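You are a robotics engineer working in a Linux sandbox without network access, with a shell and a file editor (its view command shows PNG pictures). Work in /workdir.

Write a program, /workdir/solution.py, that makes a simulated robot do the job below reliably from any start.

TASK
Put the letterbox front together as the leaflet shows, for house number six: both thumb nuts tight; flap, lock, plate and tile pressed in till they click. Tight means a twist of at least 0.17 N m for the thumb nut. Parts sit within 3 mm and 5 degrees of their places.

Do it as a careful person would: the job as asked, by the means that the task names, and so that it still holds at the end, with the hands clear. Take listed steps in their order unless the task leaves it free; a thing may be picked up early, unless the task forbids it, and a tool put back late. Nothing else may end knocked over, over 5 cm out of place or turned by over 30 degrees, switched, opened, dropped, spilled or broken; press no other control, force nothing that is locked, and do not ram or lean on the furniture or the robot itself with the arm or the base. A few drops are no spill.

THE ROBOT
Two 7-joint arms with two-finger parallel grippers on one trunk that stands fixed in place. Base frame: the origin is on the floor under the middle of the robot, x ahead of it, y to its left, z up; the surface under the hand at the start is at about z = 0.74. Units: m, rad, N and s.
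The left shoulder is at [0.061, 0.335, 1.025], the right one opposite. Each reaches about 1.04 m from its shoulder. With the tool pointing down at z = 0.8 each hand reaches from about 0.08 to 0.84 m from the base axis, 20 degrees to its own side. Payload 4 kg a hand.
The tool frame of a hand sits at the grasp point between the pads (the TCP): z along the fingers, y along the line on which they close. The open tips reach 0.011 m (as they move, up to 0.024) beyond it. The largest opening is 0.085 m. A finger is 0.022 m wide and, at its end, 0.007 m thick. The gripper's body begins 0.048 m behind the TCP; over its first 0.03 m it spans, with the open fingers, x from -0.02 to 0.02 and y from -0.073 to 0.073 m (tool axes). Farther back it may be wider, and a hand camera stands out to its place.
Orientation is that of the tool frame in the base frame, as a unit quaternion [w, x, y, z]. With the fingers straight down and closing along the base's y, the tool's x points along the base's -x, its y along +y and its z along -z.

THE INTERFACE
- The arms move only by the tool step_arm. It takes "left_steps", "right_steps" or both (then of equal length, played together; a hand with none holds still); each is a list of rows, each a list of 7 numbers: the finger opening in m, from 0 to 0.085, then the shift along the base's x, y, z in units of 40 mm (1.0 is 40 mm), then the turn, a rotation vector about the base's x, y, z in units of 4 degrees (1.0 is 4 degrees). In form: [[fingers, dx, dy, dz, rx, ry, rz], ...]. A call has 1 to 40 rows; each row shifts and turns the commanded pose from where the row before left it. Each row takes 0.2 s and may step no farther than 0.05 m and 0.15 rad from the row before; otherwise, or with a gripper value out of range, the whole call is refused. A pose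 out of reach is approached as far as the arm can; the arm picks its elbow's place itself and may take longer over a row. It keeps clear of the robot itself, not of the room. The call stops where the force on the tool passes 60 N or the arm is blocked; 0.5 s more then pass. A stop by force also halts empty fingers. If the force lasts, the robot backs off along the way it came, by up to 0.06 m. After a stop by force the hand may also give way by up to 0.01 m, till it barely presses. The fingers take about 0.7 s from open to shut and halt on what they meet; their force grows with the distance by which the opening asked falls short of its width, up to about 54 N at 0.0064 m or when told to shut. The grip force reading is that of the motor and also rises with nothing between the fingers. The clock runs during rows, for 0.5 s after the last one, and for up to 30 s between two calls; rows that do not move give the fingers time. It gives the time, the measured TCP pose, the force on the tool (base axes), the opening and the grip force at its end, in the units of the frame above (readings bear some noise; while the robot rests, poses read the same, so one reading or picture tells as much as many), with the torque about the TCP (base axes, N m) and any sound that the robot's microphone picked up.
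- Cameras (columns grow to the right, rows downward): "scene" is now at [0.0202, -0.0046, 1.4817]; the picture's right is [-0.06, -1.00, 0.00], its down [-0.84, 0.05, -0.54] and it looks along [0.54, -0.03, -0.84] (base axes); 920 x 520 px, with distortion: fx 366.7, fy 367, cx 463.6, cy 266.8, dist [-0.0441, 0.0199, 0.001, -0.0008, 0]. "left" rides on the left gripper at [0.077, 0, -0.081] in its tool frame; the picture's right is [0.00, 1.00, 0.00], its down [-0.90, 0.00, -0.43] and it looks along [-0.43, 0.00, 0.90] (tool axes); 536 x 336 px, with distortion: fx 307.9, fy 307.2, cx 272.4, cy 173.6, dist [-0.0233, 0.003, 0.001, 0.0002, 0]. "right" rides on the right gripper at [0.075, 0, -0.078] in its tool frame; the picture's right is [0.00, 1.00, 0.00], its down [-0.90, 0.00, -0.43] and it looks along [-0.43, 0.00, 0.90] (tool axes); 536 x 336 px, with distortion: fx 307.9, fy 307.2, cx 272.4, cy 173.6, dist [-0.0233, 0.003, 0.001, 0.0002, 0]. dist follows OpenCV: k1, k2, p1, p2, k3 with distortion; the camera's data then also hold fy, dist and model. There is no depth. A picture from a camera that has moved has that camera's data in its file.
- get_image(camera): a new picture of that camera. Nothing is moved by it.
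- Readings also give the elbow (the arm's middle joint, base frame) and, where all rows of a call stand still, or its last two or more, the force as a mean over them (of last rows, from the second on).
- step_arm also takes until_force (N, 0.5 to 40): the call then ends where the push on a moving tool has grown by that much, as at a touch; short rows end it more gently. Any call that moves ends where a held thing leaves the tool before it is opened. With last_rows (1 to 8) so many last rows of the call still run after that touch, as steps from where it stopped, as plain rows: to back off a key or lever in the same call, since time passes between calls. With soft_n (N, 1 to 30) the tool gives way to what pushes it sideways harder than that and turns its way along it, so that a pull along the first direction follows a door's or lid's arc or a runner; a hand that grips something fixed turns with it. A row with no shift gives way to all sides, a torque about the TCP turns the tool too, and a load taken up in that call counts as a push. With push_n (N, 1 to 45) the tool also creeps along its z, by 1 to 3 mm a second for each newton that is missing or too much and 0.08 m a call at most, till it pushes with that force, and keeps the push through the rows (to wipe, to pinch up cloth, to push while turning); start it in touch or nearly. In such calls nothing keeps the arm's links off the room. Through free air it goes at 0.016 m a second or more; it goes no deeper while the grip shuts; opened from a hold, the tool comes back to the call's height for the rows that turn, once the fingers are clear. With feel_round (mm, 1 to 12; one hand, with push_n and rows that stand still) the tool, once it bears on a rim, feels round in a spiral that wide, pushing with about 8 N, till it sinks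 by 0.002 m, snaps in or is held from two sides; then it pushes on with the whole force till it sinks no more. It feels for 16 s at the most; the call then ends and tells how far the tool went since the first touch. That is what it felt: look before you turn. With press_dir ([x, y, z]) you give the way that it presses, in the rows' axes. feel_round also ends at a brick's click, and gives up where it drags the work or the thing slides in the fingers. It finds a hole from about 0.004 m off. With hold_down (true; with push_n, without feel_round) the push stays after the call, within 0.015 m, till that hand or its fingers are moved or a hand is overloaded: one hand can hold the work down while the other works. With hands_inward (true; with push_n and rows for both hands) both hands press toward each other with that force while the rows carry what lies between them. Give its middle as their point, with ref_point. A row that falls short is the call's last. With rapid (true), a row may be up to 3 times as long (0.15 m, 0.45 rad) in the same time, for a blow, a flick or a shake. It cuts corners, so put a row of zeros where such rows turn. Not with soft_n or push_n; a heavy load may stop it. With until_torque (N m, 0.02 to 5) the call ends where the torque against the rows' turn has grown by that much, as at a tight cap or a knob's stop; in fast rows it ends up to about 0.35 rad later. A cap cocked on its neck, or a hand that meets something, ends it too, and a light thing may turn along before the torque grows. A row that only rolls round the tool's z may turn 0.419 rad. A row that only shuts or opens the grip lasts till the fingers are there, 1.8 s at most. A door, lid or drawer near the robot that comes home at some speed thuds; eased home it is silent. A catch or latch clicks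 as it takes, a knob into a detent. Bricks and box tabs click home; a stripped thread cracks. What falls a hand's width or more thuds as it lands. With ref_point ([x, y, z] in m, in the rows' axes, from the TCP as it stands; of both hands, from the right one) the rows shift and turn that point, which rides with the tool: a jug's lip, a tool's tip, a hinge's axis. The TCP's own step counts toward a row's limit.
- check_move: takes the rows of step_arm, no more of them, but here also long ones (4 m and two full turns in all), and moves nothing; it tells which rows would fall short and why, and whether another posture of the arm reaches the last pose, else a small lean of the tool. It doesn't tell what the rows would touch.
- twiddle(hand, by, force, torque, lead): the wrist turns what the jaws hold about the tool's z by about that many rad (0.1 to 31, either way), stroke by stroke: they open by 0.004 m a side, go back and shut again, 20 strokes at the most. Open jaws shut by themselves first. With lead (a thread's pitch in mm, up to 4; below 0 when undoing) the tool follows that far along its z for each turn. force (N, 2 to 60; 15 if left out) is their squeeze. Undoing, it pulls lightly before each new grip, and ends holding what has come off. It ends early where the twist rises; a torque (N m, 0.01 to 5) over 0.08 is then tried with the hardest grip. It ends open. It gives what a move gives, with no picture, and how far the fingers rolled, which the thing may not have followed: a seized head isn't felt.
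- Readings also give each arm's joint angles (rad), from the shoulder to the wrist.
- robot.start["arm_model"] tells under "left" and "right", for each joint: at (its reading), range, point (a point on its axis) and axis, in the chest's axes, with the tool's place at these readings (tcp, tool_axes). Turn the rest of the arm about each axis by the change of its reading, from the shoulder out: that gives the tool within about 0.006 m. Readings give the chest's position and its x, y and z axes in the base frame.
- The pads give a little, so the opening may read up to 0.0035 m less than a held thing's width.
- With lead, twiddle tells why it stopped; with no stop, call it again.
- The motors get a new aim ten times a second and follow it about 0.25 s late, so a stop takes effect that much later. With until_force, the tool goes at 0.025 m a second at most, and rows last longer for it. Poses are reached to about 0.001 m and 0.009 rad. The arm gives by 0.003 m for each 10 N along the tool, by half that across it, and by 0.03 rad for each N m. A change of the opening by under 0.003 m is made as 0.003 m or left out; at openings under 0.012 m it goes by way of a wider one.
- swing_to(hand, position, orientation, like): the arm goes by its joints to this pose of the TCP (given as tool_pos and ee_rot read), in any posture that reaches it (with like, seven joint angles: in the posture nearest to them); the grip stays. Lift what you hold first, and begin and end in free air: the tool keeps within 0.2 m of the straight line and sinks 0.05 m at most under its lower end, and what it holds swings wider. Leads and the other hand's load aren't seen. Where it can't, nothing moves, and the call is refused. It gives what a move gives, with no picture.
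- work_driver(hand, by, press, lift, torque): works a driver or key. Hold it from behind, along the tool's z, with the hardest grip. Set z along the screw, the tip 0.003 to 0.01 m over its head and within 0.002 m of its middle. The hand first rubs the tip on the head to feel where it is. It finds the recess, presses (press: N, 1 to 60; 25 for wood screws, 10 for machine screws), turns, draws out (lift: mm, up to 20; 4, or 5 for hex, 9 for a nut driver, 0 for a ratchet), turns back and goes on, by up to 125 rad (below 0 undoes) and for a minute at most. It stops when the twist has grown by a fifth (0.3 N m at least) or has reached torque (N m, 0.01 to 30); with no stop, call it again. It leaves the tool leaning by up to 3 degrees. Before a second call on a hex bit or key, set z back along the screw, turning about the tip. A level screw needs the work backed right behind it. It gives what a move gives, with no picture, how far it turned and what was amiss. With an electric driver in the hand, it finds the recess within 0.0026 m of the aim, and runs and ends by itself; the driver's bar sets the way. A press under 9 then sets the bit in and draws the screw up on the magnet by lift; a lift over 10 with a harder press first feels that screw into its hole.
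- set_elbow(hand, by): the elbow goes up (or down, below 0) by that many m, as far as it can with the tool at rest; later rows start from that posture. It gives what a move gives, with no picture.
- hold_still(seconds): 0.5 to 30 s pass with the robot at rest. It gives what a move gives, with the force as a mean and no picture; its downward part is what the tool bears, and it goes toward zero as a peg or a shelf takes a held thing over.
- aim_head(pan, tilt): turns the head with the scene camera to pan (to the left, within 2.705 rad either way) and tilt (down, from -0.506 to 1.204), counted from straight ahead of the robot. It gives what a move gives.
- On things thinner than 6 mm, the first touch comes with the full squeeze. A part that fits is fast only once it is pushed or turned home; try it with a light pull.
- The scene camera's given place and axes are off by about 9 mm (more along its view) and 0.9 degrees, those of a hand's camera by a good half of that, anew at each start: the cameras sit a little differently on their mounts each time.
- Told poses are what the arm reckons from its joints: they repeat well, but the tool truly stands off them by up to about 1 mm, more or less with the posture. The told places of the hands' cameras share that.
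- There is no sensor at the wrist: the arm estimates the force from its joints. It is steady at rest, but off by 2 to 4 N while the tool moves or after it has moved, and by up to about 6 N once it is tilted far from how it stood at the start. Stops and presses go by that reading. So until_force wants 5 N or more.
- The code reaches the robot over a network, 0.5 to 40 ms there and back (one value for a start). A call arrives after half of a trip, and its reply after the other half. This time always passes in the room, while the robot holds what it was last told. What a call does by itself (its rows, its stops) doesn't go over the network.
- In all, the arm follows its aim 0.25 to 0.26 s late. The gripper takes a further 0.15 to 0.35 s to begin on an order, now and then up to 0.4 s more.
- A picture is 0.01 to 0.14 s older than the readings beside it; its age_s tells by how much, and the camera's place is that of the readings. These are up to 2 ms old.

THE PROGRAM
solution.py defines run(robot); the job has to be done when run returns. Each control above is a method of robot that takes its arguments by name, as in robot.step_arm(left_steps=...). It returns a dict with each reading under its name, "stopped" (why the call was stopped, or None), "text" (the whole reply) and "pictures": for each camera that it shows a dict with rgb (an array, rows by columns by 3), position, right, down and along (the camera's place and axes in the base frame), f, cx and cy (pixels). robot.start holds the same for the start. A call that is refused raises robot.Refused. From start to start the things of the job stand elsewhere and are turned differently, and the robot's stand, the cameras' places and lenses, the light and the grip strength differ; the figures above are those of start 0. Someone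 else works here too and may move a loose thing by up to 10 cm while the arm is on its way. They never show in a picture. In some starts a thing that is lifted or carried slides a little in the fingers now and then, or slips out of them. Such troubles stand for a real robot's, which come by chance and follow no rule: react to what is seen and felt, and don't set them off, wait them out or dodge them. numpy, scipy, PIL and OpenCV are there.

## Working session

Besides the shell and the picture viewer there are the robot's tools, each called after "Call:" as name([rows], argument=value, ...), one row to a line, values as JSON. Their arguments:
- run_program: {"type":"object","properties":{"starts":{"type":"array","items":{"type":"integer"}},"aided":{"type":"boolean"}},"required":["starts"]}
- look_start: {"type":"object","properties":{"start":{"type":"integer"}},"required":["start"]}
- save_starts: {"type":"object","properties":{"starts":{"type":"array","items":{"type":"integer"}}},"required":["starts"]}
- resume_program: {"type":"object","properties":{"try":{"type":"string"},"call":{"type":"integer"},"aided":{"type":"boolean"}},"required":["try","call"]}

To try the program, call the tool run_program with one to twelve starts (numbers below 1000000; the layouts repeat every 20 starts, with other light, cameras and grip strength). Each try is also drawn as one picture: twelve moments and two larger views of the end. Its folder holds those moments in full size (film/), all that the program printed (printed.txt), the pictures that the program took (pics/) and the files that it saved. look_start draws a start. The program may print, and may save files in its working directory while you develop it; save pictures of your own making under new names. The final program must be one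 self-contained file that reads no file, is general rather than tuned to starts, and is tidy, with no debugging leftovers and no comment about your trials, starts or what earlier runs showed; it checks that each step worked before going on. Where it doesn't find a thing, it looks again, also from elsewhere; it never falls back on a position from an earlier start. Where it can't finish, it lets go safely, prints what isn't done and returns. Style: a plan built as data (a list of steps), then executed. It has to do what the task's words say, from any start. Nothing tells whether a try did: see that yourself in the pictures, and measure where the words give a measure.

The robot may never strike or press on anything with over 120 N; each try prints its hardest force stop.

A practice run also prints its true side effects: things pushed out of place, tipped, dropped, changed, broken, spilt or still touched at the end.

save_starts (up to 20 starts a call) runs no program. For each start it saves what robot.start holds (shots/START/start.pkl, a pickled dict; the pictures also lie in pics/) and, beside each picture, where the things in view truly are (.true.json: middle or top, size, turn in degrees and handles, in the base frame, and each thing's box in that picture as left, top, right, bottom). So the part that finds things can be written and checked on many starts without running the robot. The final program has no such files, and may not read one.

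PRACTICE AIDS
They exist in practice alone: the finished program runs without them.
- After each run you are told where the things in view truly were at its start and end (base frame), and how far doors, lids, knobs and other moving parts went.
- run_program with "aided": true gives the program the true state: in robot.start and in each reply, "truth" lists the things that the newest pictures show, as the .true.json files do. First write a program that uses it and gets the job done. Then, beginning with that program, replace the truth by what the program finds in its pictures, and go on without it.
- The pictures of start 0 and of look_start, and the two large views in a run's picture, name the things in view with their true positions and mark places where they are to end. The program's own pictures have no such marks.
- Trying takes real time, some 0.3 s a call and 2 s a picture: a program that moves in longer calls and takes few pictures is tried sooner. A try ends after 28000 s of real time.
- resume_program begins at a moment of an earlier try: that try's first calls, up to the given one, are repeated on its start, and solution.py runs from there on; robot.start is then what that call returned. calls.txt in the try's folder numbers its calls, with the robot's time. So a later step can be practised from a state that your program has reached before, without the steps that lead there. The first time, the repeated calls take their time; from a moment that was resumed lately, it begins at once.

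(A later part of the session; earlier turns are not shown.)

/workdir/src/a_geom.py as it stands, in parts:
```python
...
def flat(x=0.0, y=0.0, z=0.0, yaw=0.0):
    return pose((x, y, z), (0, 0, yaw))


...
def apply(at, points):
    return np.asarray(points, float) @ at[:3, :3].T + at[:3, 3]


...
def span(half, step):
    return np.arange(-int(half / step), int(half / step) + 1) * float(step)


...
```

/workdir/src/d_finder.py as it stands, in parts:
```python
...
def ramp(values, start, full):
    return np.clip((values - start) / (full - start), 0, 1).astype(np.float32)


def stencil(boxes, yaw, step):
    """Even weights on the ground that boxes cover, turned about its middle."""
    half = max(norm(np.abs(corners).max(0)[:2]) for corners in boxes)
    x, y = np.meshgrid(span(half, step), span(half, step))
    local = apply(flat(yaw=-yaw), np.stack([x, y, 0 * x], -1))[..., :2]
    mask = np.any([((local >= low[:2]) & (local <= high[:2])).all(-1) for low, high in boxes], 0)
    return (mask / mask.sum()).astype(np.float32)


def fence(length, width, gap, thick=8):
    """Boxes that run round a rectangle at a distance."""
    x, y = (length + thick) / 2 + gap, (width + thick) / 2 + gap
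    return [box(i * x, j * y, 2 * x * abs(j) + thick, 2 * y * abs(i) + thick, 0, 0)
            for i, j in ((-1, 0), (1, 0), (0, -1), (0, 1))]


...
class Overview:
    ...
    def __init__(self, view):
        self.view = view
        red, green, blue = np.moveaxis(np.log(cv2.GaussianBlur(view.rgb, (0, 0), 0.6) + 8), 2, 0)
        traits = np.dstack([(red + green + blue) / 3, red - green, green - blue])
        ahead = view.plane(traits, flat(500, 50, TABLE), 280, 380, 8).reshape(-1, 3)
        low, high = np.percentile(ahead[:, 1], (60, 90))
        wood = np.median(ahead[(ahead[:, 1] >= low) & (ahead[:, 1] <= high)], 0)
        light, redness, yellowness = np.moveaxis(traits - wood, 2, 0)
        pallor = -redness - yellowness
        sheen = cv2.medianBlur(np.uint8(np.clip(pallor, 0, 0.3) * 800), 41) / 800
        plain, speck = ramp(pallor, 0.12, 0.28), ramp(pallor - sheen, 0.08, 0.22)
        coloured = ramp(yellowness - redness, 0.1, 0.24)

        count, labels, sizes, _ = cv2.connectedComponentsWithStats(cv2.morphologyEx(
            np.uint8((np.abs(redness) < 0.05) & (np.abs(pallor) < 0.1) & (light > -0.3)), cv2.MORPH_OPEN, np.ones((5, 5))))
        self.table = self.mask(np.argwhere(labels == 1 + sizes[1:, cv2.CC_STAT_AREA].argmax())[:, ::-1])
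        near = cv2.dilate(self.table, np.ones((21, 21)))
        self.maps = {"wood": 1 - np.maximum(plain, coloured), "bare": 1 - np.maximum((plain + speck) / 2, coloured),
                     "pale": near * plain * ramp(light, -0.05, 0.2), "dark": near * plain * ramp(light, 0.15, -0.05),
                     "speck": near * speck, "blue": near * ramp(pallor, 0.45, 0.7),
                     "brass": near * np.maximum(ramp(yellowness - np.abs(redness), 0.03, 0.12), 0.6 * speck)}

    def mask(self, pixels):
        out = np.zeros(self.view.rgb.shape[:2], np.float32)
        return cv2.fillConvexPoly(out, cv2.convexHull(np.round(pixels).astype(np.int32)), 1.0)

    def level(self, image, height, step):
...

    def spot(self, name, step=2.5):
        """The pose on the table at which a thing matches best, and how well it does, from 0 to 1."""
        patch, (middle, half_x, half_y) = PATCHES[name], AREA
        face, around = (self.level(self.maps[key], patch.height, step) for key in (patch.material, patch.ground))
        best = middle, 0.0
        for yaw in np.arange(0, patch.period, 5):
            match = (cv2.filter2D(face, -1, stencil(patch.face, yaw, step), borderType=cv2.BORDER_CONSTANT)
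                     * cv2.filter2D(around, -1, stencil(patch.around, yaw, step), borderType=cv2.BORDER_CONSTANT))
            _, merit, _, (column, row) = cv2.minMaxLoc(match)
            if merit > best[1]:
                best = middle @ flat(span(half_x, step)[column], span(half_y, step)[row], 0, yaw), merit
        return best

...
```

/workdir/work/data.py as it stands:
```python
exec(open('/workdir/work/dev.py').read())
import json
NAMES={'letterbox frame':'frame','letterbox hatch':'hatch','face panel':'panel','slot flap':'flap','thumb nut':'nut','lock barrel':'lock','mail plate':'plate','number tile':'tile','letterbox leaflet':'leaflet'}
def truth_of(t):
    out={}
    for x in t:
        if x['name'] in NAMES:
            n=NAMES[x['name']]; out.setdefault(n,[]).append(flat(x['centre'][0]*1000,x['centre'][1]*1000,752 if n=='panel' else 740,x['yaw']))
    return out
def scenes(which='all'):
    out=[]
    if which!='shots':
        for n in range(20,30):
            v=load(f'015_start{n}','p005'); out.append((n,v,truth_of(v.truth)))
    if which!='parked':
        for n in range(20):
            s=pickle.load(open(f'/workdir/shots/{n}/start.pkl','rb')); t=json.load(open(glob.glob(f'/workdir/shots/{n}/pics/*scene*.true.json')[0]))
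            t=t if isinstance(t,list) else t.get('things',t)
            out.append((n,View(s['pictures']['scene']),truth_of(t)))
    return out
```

View /workdir/work/a.png

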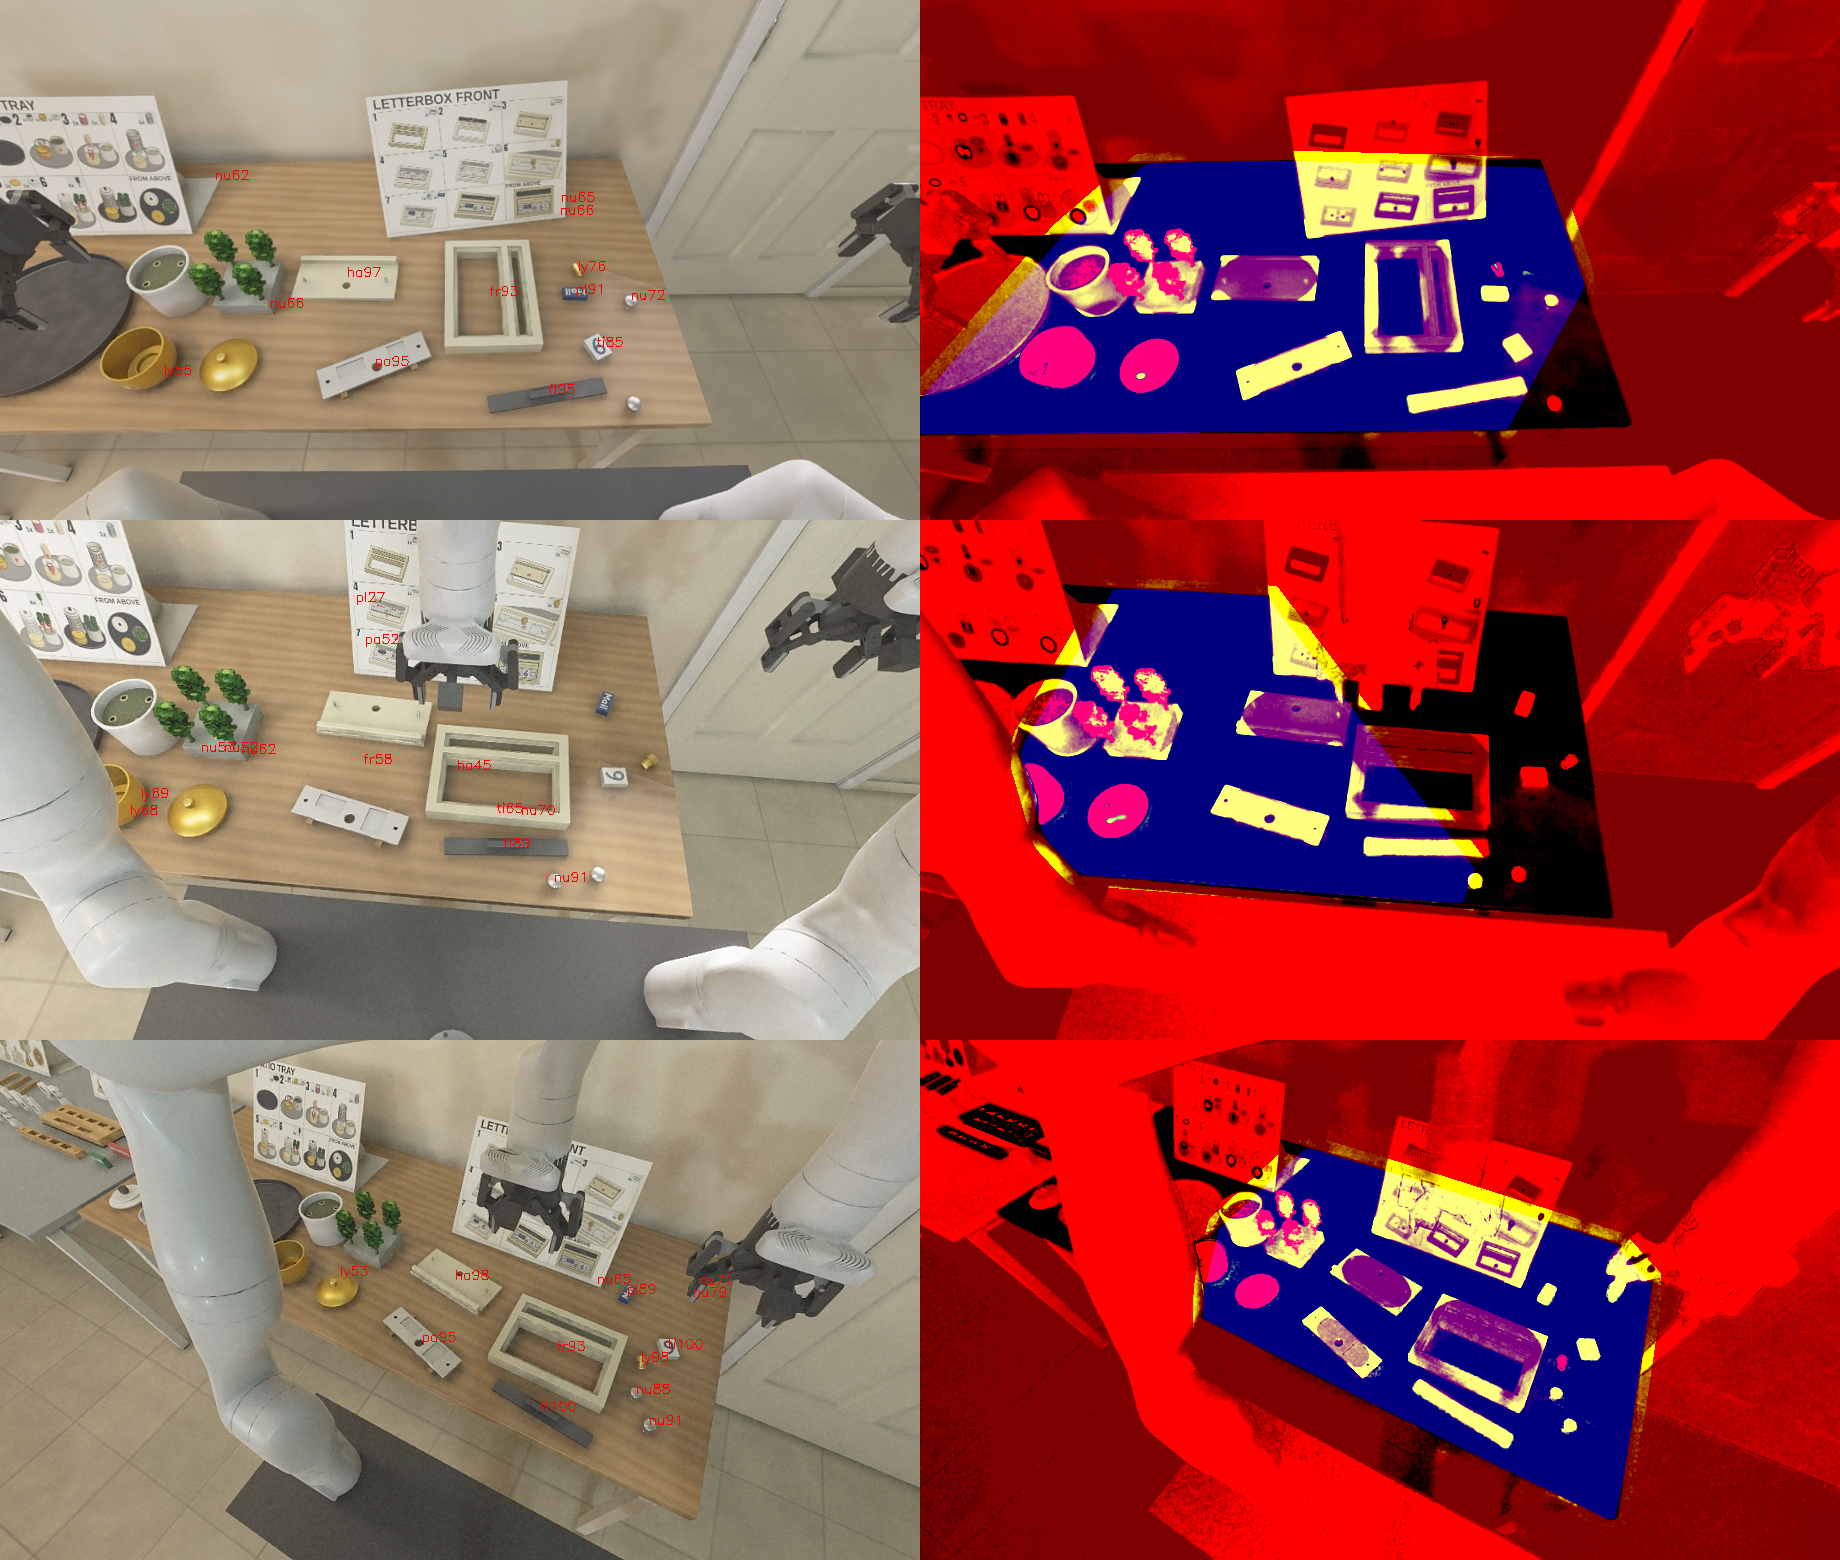

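```bash
cd /workdir; python3 - <<'EOF'
p='src/d_finder.py'; s=open(p).read()
a=s.index("        count, labels, sizes, _ =");b=s.index("    def mask(self")
s=s[:a]+'''        self.maps = {"wood": 1 - np.maximum(plain, coloured), "bare": 1 - np.maximum((plain + speck) / 2, coloured),
                     "pale": plain * ramp(light, -0.05, 0.2), "dark": plain * ramp(light, 0.15, -0.05),
                     "speck": speck, "blue": ramp(pallor, 0.45, 0.7),
                     "brass": np.maximum(ramp(yellowness - np.abs(redness), 0.03, 0.12), 0.6 * speck)}
        top = np.uint8((np.abs(redness) < 0.05) & (np.abs(pallor) < 0.1) & (light > -0.3))
        _, labels, facts, _ = cv2.connectedComponentsWithStats(cv2.morphologyEx(top, cv2.MORPH_OPEN, np.ones((5, 5))))
        self.table = self.mask(np.argwhere((labels > 0) & (facts[labels, cv2.CC_STAT_AREA] > 3000))[:, ::-1])

'''+s[b:]
a=s.index("            match = (cv2.filter2D");b=s.index("            _, merit, _,")
s=s[:a]+'''            sides = [average(around, [side], yaw, step) for side in patch.around]
            match = average(face, patch.face, yaw, step) * np.sqrt(np.prod(sides, 0))
'''+s[b:]
a=s.index("def stencil(");b=s.index("def fence(")
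s=s[:a]+'''def average(image, boxes, yaw, step):
    """For each place in a picture of the table, its mean over the ground that boxes cover, turned about that place."""
    half = max(norm(np.abs(corners).max(0)[:2]) for corners in boxes)
    x, y = np.meshgrid(span(half, step), span(half, step))
    local = apply(flat(yaw=-yaw), np.stack([x, y, 0 * x], -1))[..., :2]
    mask = np.any([((local >= low[:2]) & (local <= high[:2])).all(-1) for low, high in boxes], 0)
    return np.maximum(cv2.filter2D(image, -1, np.float32(mask / mask.sum()), borderType=cv2.BORDER_CONSTANT), 0)


'''+s[b:]
s=s.replace('def spot(self, name, step=2.5)','def spot(self, name, step=3.0)')
open(p,'w').write(s)
EOF
time timeout 550 python3 work/t10.py all | cut -c1-170
```

```text
20: fra 0.93 0 | hat 0.96 6 | pan 0.92 9 | fla 0.99 6 | pla 0.77 9 | til 0.98 6 | nut 0.98 6 | nut 0.97 6 | loc 0.99 8 | (next 0.35) (next 0.25) 
21: fra 0.89 0 | hat 0.92 8 | pan 0.94 6 | fla 0.97 2 | pla 0.88 7 | til 0.97 3 | nut 0.98 0 | nut 0.94 0 | loc 0.93 4 | (next 0.33) (next 0.32) 
22: fra 0.97 0 | hat 0.97 12 | pan 0.96 3 | fla 0.93 3 | pla 0.82 5 | til 0.98 6 | nut 0.97 5 | nut 0.97 5 | loc 0.96 3 | (next 0.36) (next 0.24) 
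23: fra 0.93 0 | hat 0.96 13 | pan 0.94 7 | fla 0.99 4 | pla 0.85 3 | til 1.00 3 | nut 0.95 6 | nut 0.95 5 | loc 0.98 8 | (next 0.41) (next 0.27) 
24: fra 0.84 0 | hat 0.98 1 | pan 0.92 8 | fla 0.96 10 | pla 0.94 5 | til 1.00 8 | nut 0.94 11 | nut 0.91 15 | loc 0.95 19 | (next 0.38) (next 0.26) 
25: fra 0.99 0 | hat 0.99 2 | pan 0.96 4 | fla 0.98 0 | pla 0.89 4 | til 0.98 4 | nut 0.96 5 | nut 0.95 4 | loc 1.00 4 | (next 0.42) (next 0.32) 
26: fra 0.82 0 | hat 0.92 8 | pan 0.96 5 | fla 0.98 6 | pla 0.81 8 | til 0.96 7 | nut 0.97 9 | nut 0.97 8 | loc 0.82 11 | (next 0.38) (next 0.34) 
27: fra 0.87 0 | hat 0.97 15 | pan 0.84 13 | fla 0.99 9 | pla 0.78 9 | til 1.00 9 | nut 0.93 7 | nut 0.92 6 | loc 0.92 6 | (next 0.35) (next 0.24) 
28: fra 0.92 0 | hat 0.97 1 | pan 0.95 5 | fla 0.90 5 | pla 0.87 5 | til 0.72 4 | nut 0.89 10 | nut 0.53 11 | loc 0.75 2 | (next 0.37) (next 0.25) 
29: fra 0.95 0 | hat 0.96 12 | pan 0.95 8 | fla 0.93 6 | pla 0.78 2 | til 0.93 3 | nut 0.97 1 | nut 0.96 2 | loc 0.75 6 | (next 0.39) (next 0.27) 
0: fra 0.98 0 | hat 0.97 4 | pan 0.97 4 | fla 0.97 1 | pla 0.82 2 | til 0.98 4 | nut 0.97 3 | nut 0.96 2 | loc 0.97 5 | (next 0.35) (next 0.46) 
1: fra 0.83 0 | hat 0.97 8 | pan 0.96 4 | fla 0.98 4 | pla 0.36 4 | til 0.55 2 | nut 0.89 3 | nut 0.50 3 | loc 0.93 2 | (next 0.42) (next 0.34) 
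2: fra 0.92 0 | hat 0.99 2 | pan 0.97 2 | fla 0.99 3 | pla 0.79 4 | til 0.97 1 | nut 0.97 4 | nut 0.94 2 | loc 0.68 8 | (next 0.43) (next 0.30) 
3: fra 0.88 0 | hat 0.98 3 | pan 0.94 3 | fla 0.96 7 | pla 0.84 11 | til 1.00 12 | nut 0.98 13 | nut 0.97 15 | loc 0.76 8 | (next 0.59) (next 0.41) 
4: fra 0.89 0 | hat 0.64 271!! | pan 0.40 203!! | fla 0.74 6 | pla 0.83 14 | til 0.74 11 | nut 0.58 11 | nut 0.58 317!! | loc 0.42 14 | (next 0.50) (next 0.37) 
5: fra 0.98 0 | hat 0.99 11 | pan 0.95 4 | fla 0.99 3 | pla 0.83 6 | til 0.97 9 | nut 0.97 6 | nut 0.95 7 | loc 0.99 13 | (next 0.63) (next 0.41) 
6: fra 0.84 0 | hat 0.41 55!! | pan 0.43 32!! | fla 0.99 3 | pla 0.82 8 | til 0.95 8 | nut 0.98 7 | nut 0.97 5 | loc 0.77 13 | (next 0.56) (next 0.41) 
7: fra 0.76 0 | hat 0.91 17 | pan 0.95 9 | fla 0.95 10 | pla 0.81 17 | til 0.75 15 | nut 0.96 12 | nut 0.89 12 | loc 0.99 14 | (next 0.68) (next 0.45) 
8: fra 0.47 0 | hat 0.40 572!! | pan 0.36 588!! | fla 1.00 261!! | pla 0.88 256!! | til 1.00 258!! | nut 0.96 254!! | nut 0.96 252!! | loc 0.83 256!! | (next 0.66) (next 
9: fra 0.83 0 | hat 0.99 4 | pan 0.95 2 | fla 0.99 6 | pla 0.93 6 | til 0.99 9 | nut 0.97 7 | nut 0.95 5 | loc 0.86 15 | (next 0.52) (next 0.39) 
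10: fra 0.96 0 | hat 0.97 1 | pan 0.97 2 | fla 0.99 2 | pla 0.90 2 | til 1.00 5 | nut 0.96 2 | nut 0.96 4 | loc 0.86 9 | (next 0.34) (next 0.28) 
11: fra 0.94 0 | hat 0.99 4 | pan 0.93 4 | fla 0.66 3 | pla 0.95 4 | til 0.99 6 | nut 0.96 7 | nut 0.95 4 | loc 0.98 4 | (next 0.60) (next 0.43) 
12: fra 0.98 0 | hat 0.95 12 | pan 0.94 6 | fla 0.99 3 | pla 0.87 4 | til 0.96 5 | nut 0.96 4 | nut 0.96 5 | loc 0.94 8 | (next 0.61) (next 0.41) 
13: fra 0.96 0 | hat 0.98 12 | pan 0.95 9 | fla 1.00 6 | pla 0.92 4 | til 0.99 4 | nut 0.96 3 | nut 0.96 3 | loc 0.81 5 | (next 0.60) (next 0.41) 
14: fra 0.87 0 | hat 0.98 4 | pan 0.95 2 | fla 0.99 4 | pla 0.80 6 | til 0.90 8 | nut 0.97 4 | nut 0.94 5 | loc 0.99 4 | (next 0.35) (next 0.28) 
15: fra 0.85 0 | hat 0.99 10 | pan 0.95 5 | fla 0.93 3 | pla 0.92 7 | til 0.59 15 | nut 0.96 12 | nut 0.96 8 | loc 0.89 13 | (next 0.50) (next 0.35) 
16: fra 0.92 0 | hat 0.97 7 | pan 0.95 8 | fla 0.99 6 | pla 0.91 3 | til 0.93 5 | nut 0.97 6 | nut 0.89 6 | loc 0.96 5 | (next 0.57) (next 0.49) 
17: fra 0.98 0 | hat 0.97 3 | pan 0.95 0 | fla 0.97 1 | pla 0.88 2 | til 0.98 2 | nut 0.98 4 | nut 0.96 3 | loc 1.00 4 | (next 0.53) (next 0.35) 
18: fra 0.95 0 | hat 0.98 8 | pan 0.94 10 | fla 0.99 7 | pla 0.81 5 | til 1.00 6 | nut 0.92 10 | nut 0.87 6 | loc 0.97 9 | (next 0.58) (next 0.40) 
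19: fra 0.81 0 | hat 0.98 8 | pan 0.91 12 | fla 0.98 7 | pla 0.94 9 | til 1.00 9 | nut 0.97 12 | nut 0.93 10 | loc 0.75 21!! | (next 0.50) (next 0.42) 
real	4m1.760s
user	4m1.609s
sys	0m0.517s
```

```bash
cd /workdir; cut -c1-200 runs/005_start0/printed.txt | grep -v "picture" | sed -n '30,75p' | cut -c1-150 | awk 'NR%2==1' | head -30; echo; cut -c1-170 runs/006_start0/printed.txt | grep -n "until\|push\|goal\|seat\|held\|base\|gripped\|free"; cut -c1-260 runs/007_start0/printed.txt | head; cut -c1-260 runs/014_start0/printed.txt | head -14
```

```text
  [25] 65.7 step_arm l  [345.2  -56.5  883.8   -0.01  -0.16 -82.38] F [-0.9, 0.0, 1.6] w 26.0 
  [27] 67.1 step_arm l  [344.5  -46.6  797.3    0.18   0.31 -81.89] F [-1.9, -1.9, -0.1] w 26.0 
  [29] 68.4 step_arm l  [344.6  -46.7  773.     0.15  -0.17 -81.4 ] F [-0.8, -0.9, 1.1] w 26.0 
gripped [344.15 -44.77 741.53   0.01   1.57 -81.09] 0.7317073170731707
  [33] 73.7 step_arm l  [592.1  -23.2  890.3   -0.17   0.32 -93.16] F [-0.9, 0.5, -2.1] w 12.0 
frame [534.06 -19.68 740.12   0.    -0.   -93.08] 1.0
held flap [-0.59 -0.04  0.63 -0.05  0.46 -0.16] 0.7023809523809523
goal [591.08 -25.13 799.47   0.12  -1.86 -93.18]
  [38] 76.9 step_arm l  [590.8  -25.5  808.2    0.3   -1.85 -93.4 ] F [1.0, -1.3, 0.4] w 12.0 
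  [40] 78.7 step_arm l  [591.6  -25.4  808.2   -0.2   -1.71 -93.16] F [0.4, -1.9, 2.4] w 12.0 
  [42] 80.5 step_arm l  [590.9  -25.   806.7    0.47  -2.17 -93.39] F [2.5, -1.0, -0.9] w 12.0 
  [44] 82.3 step_arm l  [591.   -25.   808.1   -0.04  -1.7  -92.92] F [-0.9, -0.8, -0.8] w 12.0 
  [47] 84.3 step_arm l  [590.9  -25.2  807.5    0.04  -1.62 -93.16] F [1.2, -1.3, 1.7] w 12.0 
  [49] 86.5 step_arm l  [591.2  -24.1  804.1    0.14  -2.19 -93.16] F [2.2, -1.5, -0.2] w 12.0 
  [51] 88.7 step_arm l  [591.5  -24.8  801.8    0.14  -2.02 -93.16] F [1.7, -0.9, 1.5] w 12.0 
  [53] 90.9 step_arm l  [591.4  -25.   801.3    0.13  -1.7  -93.16] F [0.9, -0.1, 3.7] w 12.0 
  [55] 93.1 step_arm l  [591.3  -25.   801.     0.21  -1.62 -93.16] F [0.8, -1.1, 4.9] w 12.0 
  [57] 95.3 step_arm l  [591.2  -25.   799.9    0.2   -1.29 -93.16] F [0.0, -0.7, 7.9] w 12.0 
  [59] 97.5 step_arm l  [591.2  -24.9  799.9    0.2   -1.29 -93.16] F [-0.6, -0.2, 10.0] w 12.0 
  [61] 99.7 step_arm l  [591.6  -25.1  800.     0.2   -1.45 -93.  ] F [-1.6, 0.4, 12.4] w 12.0 
  [63] 101.9 step_arm l  [591.7  -25.1  799.9    0.2   -1.45 -93.08] F [-2.7, 1.4, 15.7] w 12.0 
  [65] 104.1 step_arm l  [591.4  -24.8  799.     0.21  -1.62 -93.08] F [-4.2, 2.8, 18.5] w 12.0 ['heard: snap']
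  [68] 107.6 step_arm l  [591.3  -24.8  798.8    0.2   -1.45 -93.08] F [-1.7, -0.5, 3.0] w 26.0 

10:gripped [599.78 293.11 739.89   0.     0.01 -75.19] 0.8125
11:  free [600.75 293.51 740.91  -0.29   0.12 -75.27] 0.96875
15:held hatch [0.02 0.08 0.22 0.23 0.04 0.02] 0.8631578947368421
16:base [533.79 -19.67 739.99  -0.    -0.   -93.14] 0.8351648351648352
19:held hatch [-0.05  0.03  0.33  0.19  0.28  0.08] 0.8526315789473684
20:base [533.65 -19.66 739.93  -0.01   0.   -93.12] 0.9506172839506173
21:goal [555.28 -19.74 799.3    0.19   0.67  86.7 ]
27:  [18] 128.8 step_arm l {'until_force': 6} [555.3  -19.5  807.7    0.32   0.17  86.51] F [-0.3, 0.1, 0.6] w 12.7 ["stopped in row 4 (left hand): the force on the tool cha
29:  [20] 130.5 step_arm l {'push_n': 10} [555.2  -20.2  806.4    0.07   0.41  86.51] F [-1.0, -1.1, 6.7] w 12.7 
44:gripped [ 400.96  253.34  752.56    0.      0.01 -116.88] 0.6851851851851852
45:  free [ 400.84  253.35  753.32    0.21    0.4  -116.76] 0.845679012345679
49:held panel [-0.07 -0.28  1.09 -0.02  1.09  0.2 ] 0.7577639751552795
50:base [511.   -17.97 766.     0.     0.   -93.25] 0.0
53:held panel [ 0.2   0.11  0.69  2.63 -0.08  0.07] 0.7763975155279503
54:base [511.   -17.97 766.     0.     0.   -93.25] 0.0
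55:goal [499.89 -16.45 793.75   2.53  -0.11  86.57]
61:  [42] 152.4 step_arm l {'until_force': 6} [499.8  -16.8  798.1    2.68  -0.17  86.68] F [0.3, -0.2, 0.2] w 55.9 ["stopped in row 11 (left hand): the force on the tool ch
  [1] 133.4 step_arm l {'push_n': 12, 'feel_round': 3} [553.2  -20.4  799.7    0.72   0.27  86.51] F [-0.3, 0.2, -3.1] w 12.7 ['the left tool went since the first touch: [-0.0025, -0.001, -0.008]', 'stopped in row 3 (left hand): it sank and bears again, or is 
time_s: 133.4
left_tool_pos: [0.5532, -0.0204, 0.7997]
left_ee_rot: [-0.006, -0.685, 0.728, 0.003]
left_ft_force: [-0.3, 0.2, -3.1]
left_mean force: [-0.95, 0.48, 4.71]
left_ft_torque: [-0.23, -0.09, 0.15]
left_width: 0.0127
left_finger_force: 53.8
left_joint angles: [0.307, 1.052, -0.695, 1.164, 0.644, 1.143, 0.628]
  [1] 456.9 step_arm r  [ 491.3   -19.5   855.6     0.12    0.46 -179.66] F [0.9, 3.1, 0.4] w 0.0 
  [2] 458.4 step_arm r  [490.9  -19.2  831.2    0.11   0.   179.66] F [0.6, 1.2, 0.6] w 0.0 
  [3] 460.1 step_arm r {'until_force': 6} [491.6  -19.5  825.5    0.23   0.   179.66] F [0.3, 1.6, 1.2] w 0.0 ["stopped in row 6 (right hand): the force on the tool changed by as much as was asked; the commanded pose now lies on the row's line, as far along as
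  [4] 461.6 step_arm r {'push_n': 5} [491.7  -19.5  825.4    0.11   0.11 179.66] F [-0.8, 0.8, 5.6] w 0.0 
  [5] 463.1 step_arm r {'push_n': 8} [491.8  -19.2  825.4    0.11   0.   179.66] F [-1.1, 0.3, 7.5] w 0.0 
  [6] 464.6 step_arm r {'push_n': 12} [491.6  -19.   824.6    0.11   0.11 179.66] F [-2.3, 0.3, 11.7] w 0.0 
  [7] 466.1 step_arm r {'push_n': 18} [491.7  -19.6  819.7    0.11   0.11 179.66] F [-3.0, -2.4, 16.2] w 0.0 ['heard: snap']
  [8] 467.2 step_arm r  [ 491.2   -19.6   877.2    -0.12   -0.23 -179.77] F [2.2, 0.9, -0.6] w 0.0 
  [9] 468.5 step_arm r  [ 491.2   -19.5   876.7    -0.12   -0.23 -179.77] F [1.8, 0.6, 0.3] w 60.1 
  [10] picture right
[('lock barrel', [0.492, -0.021, 0.782], 29.0, 0)]
```

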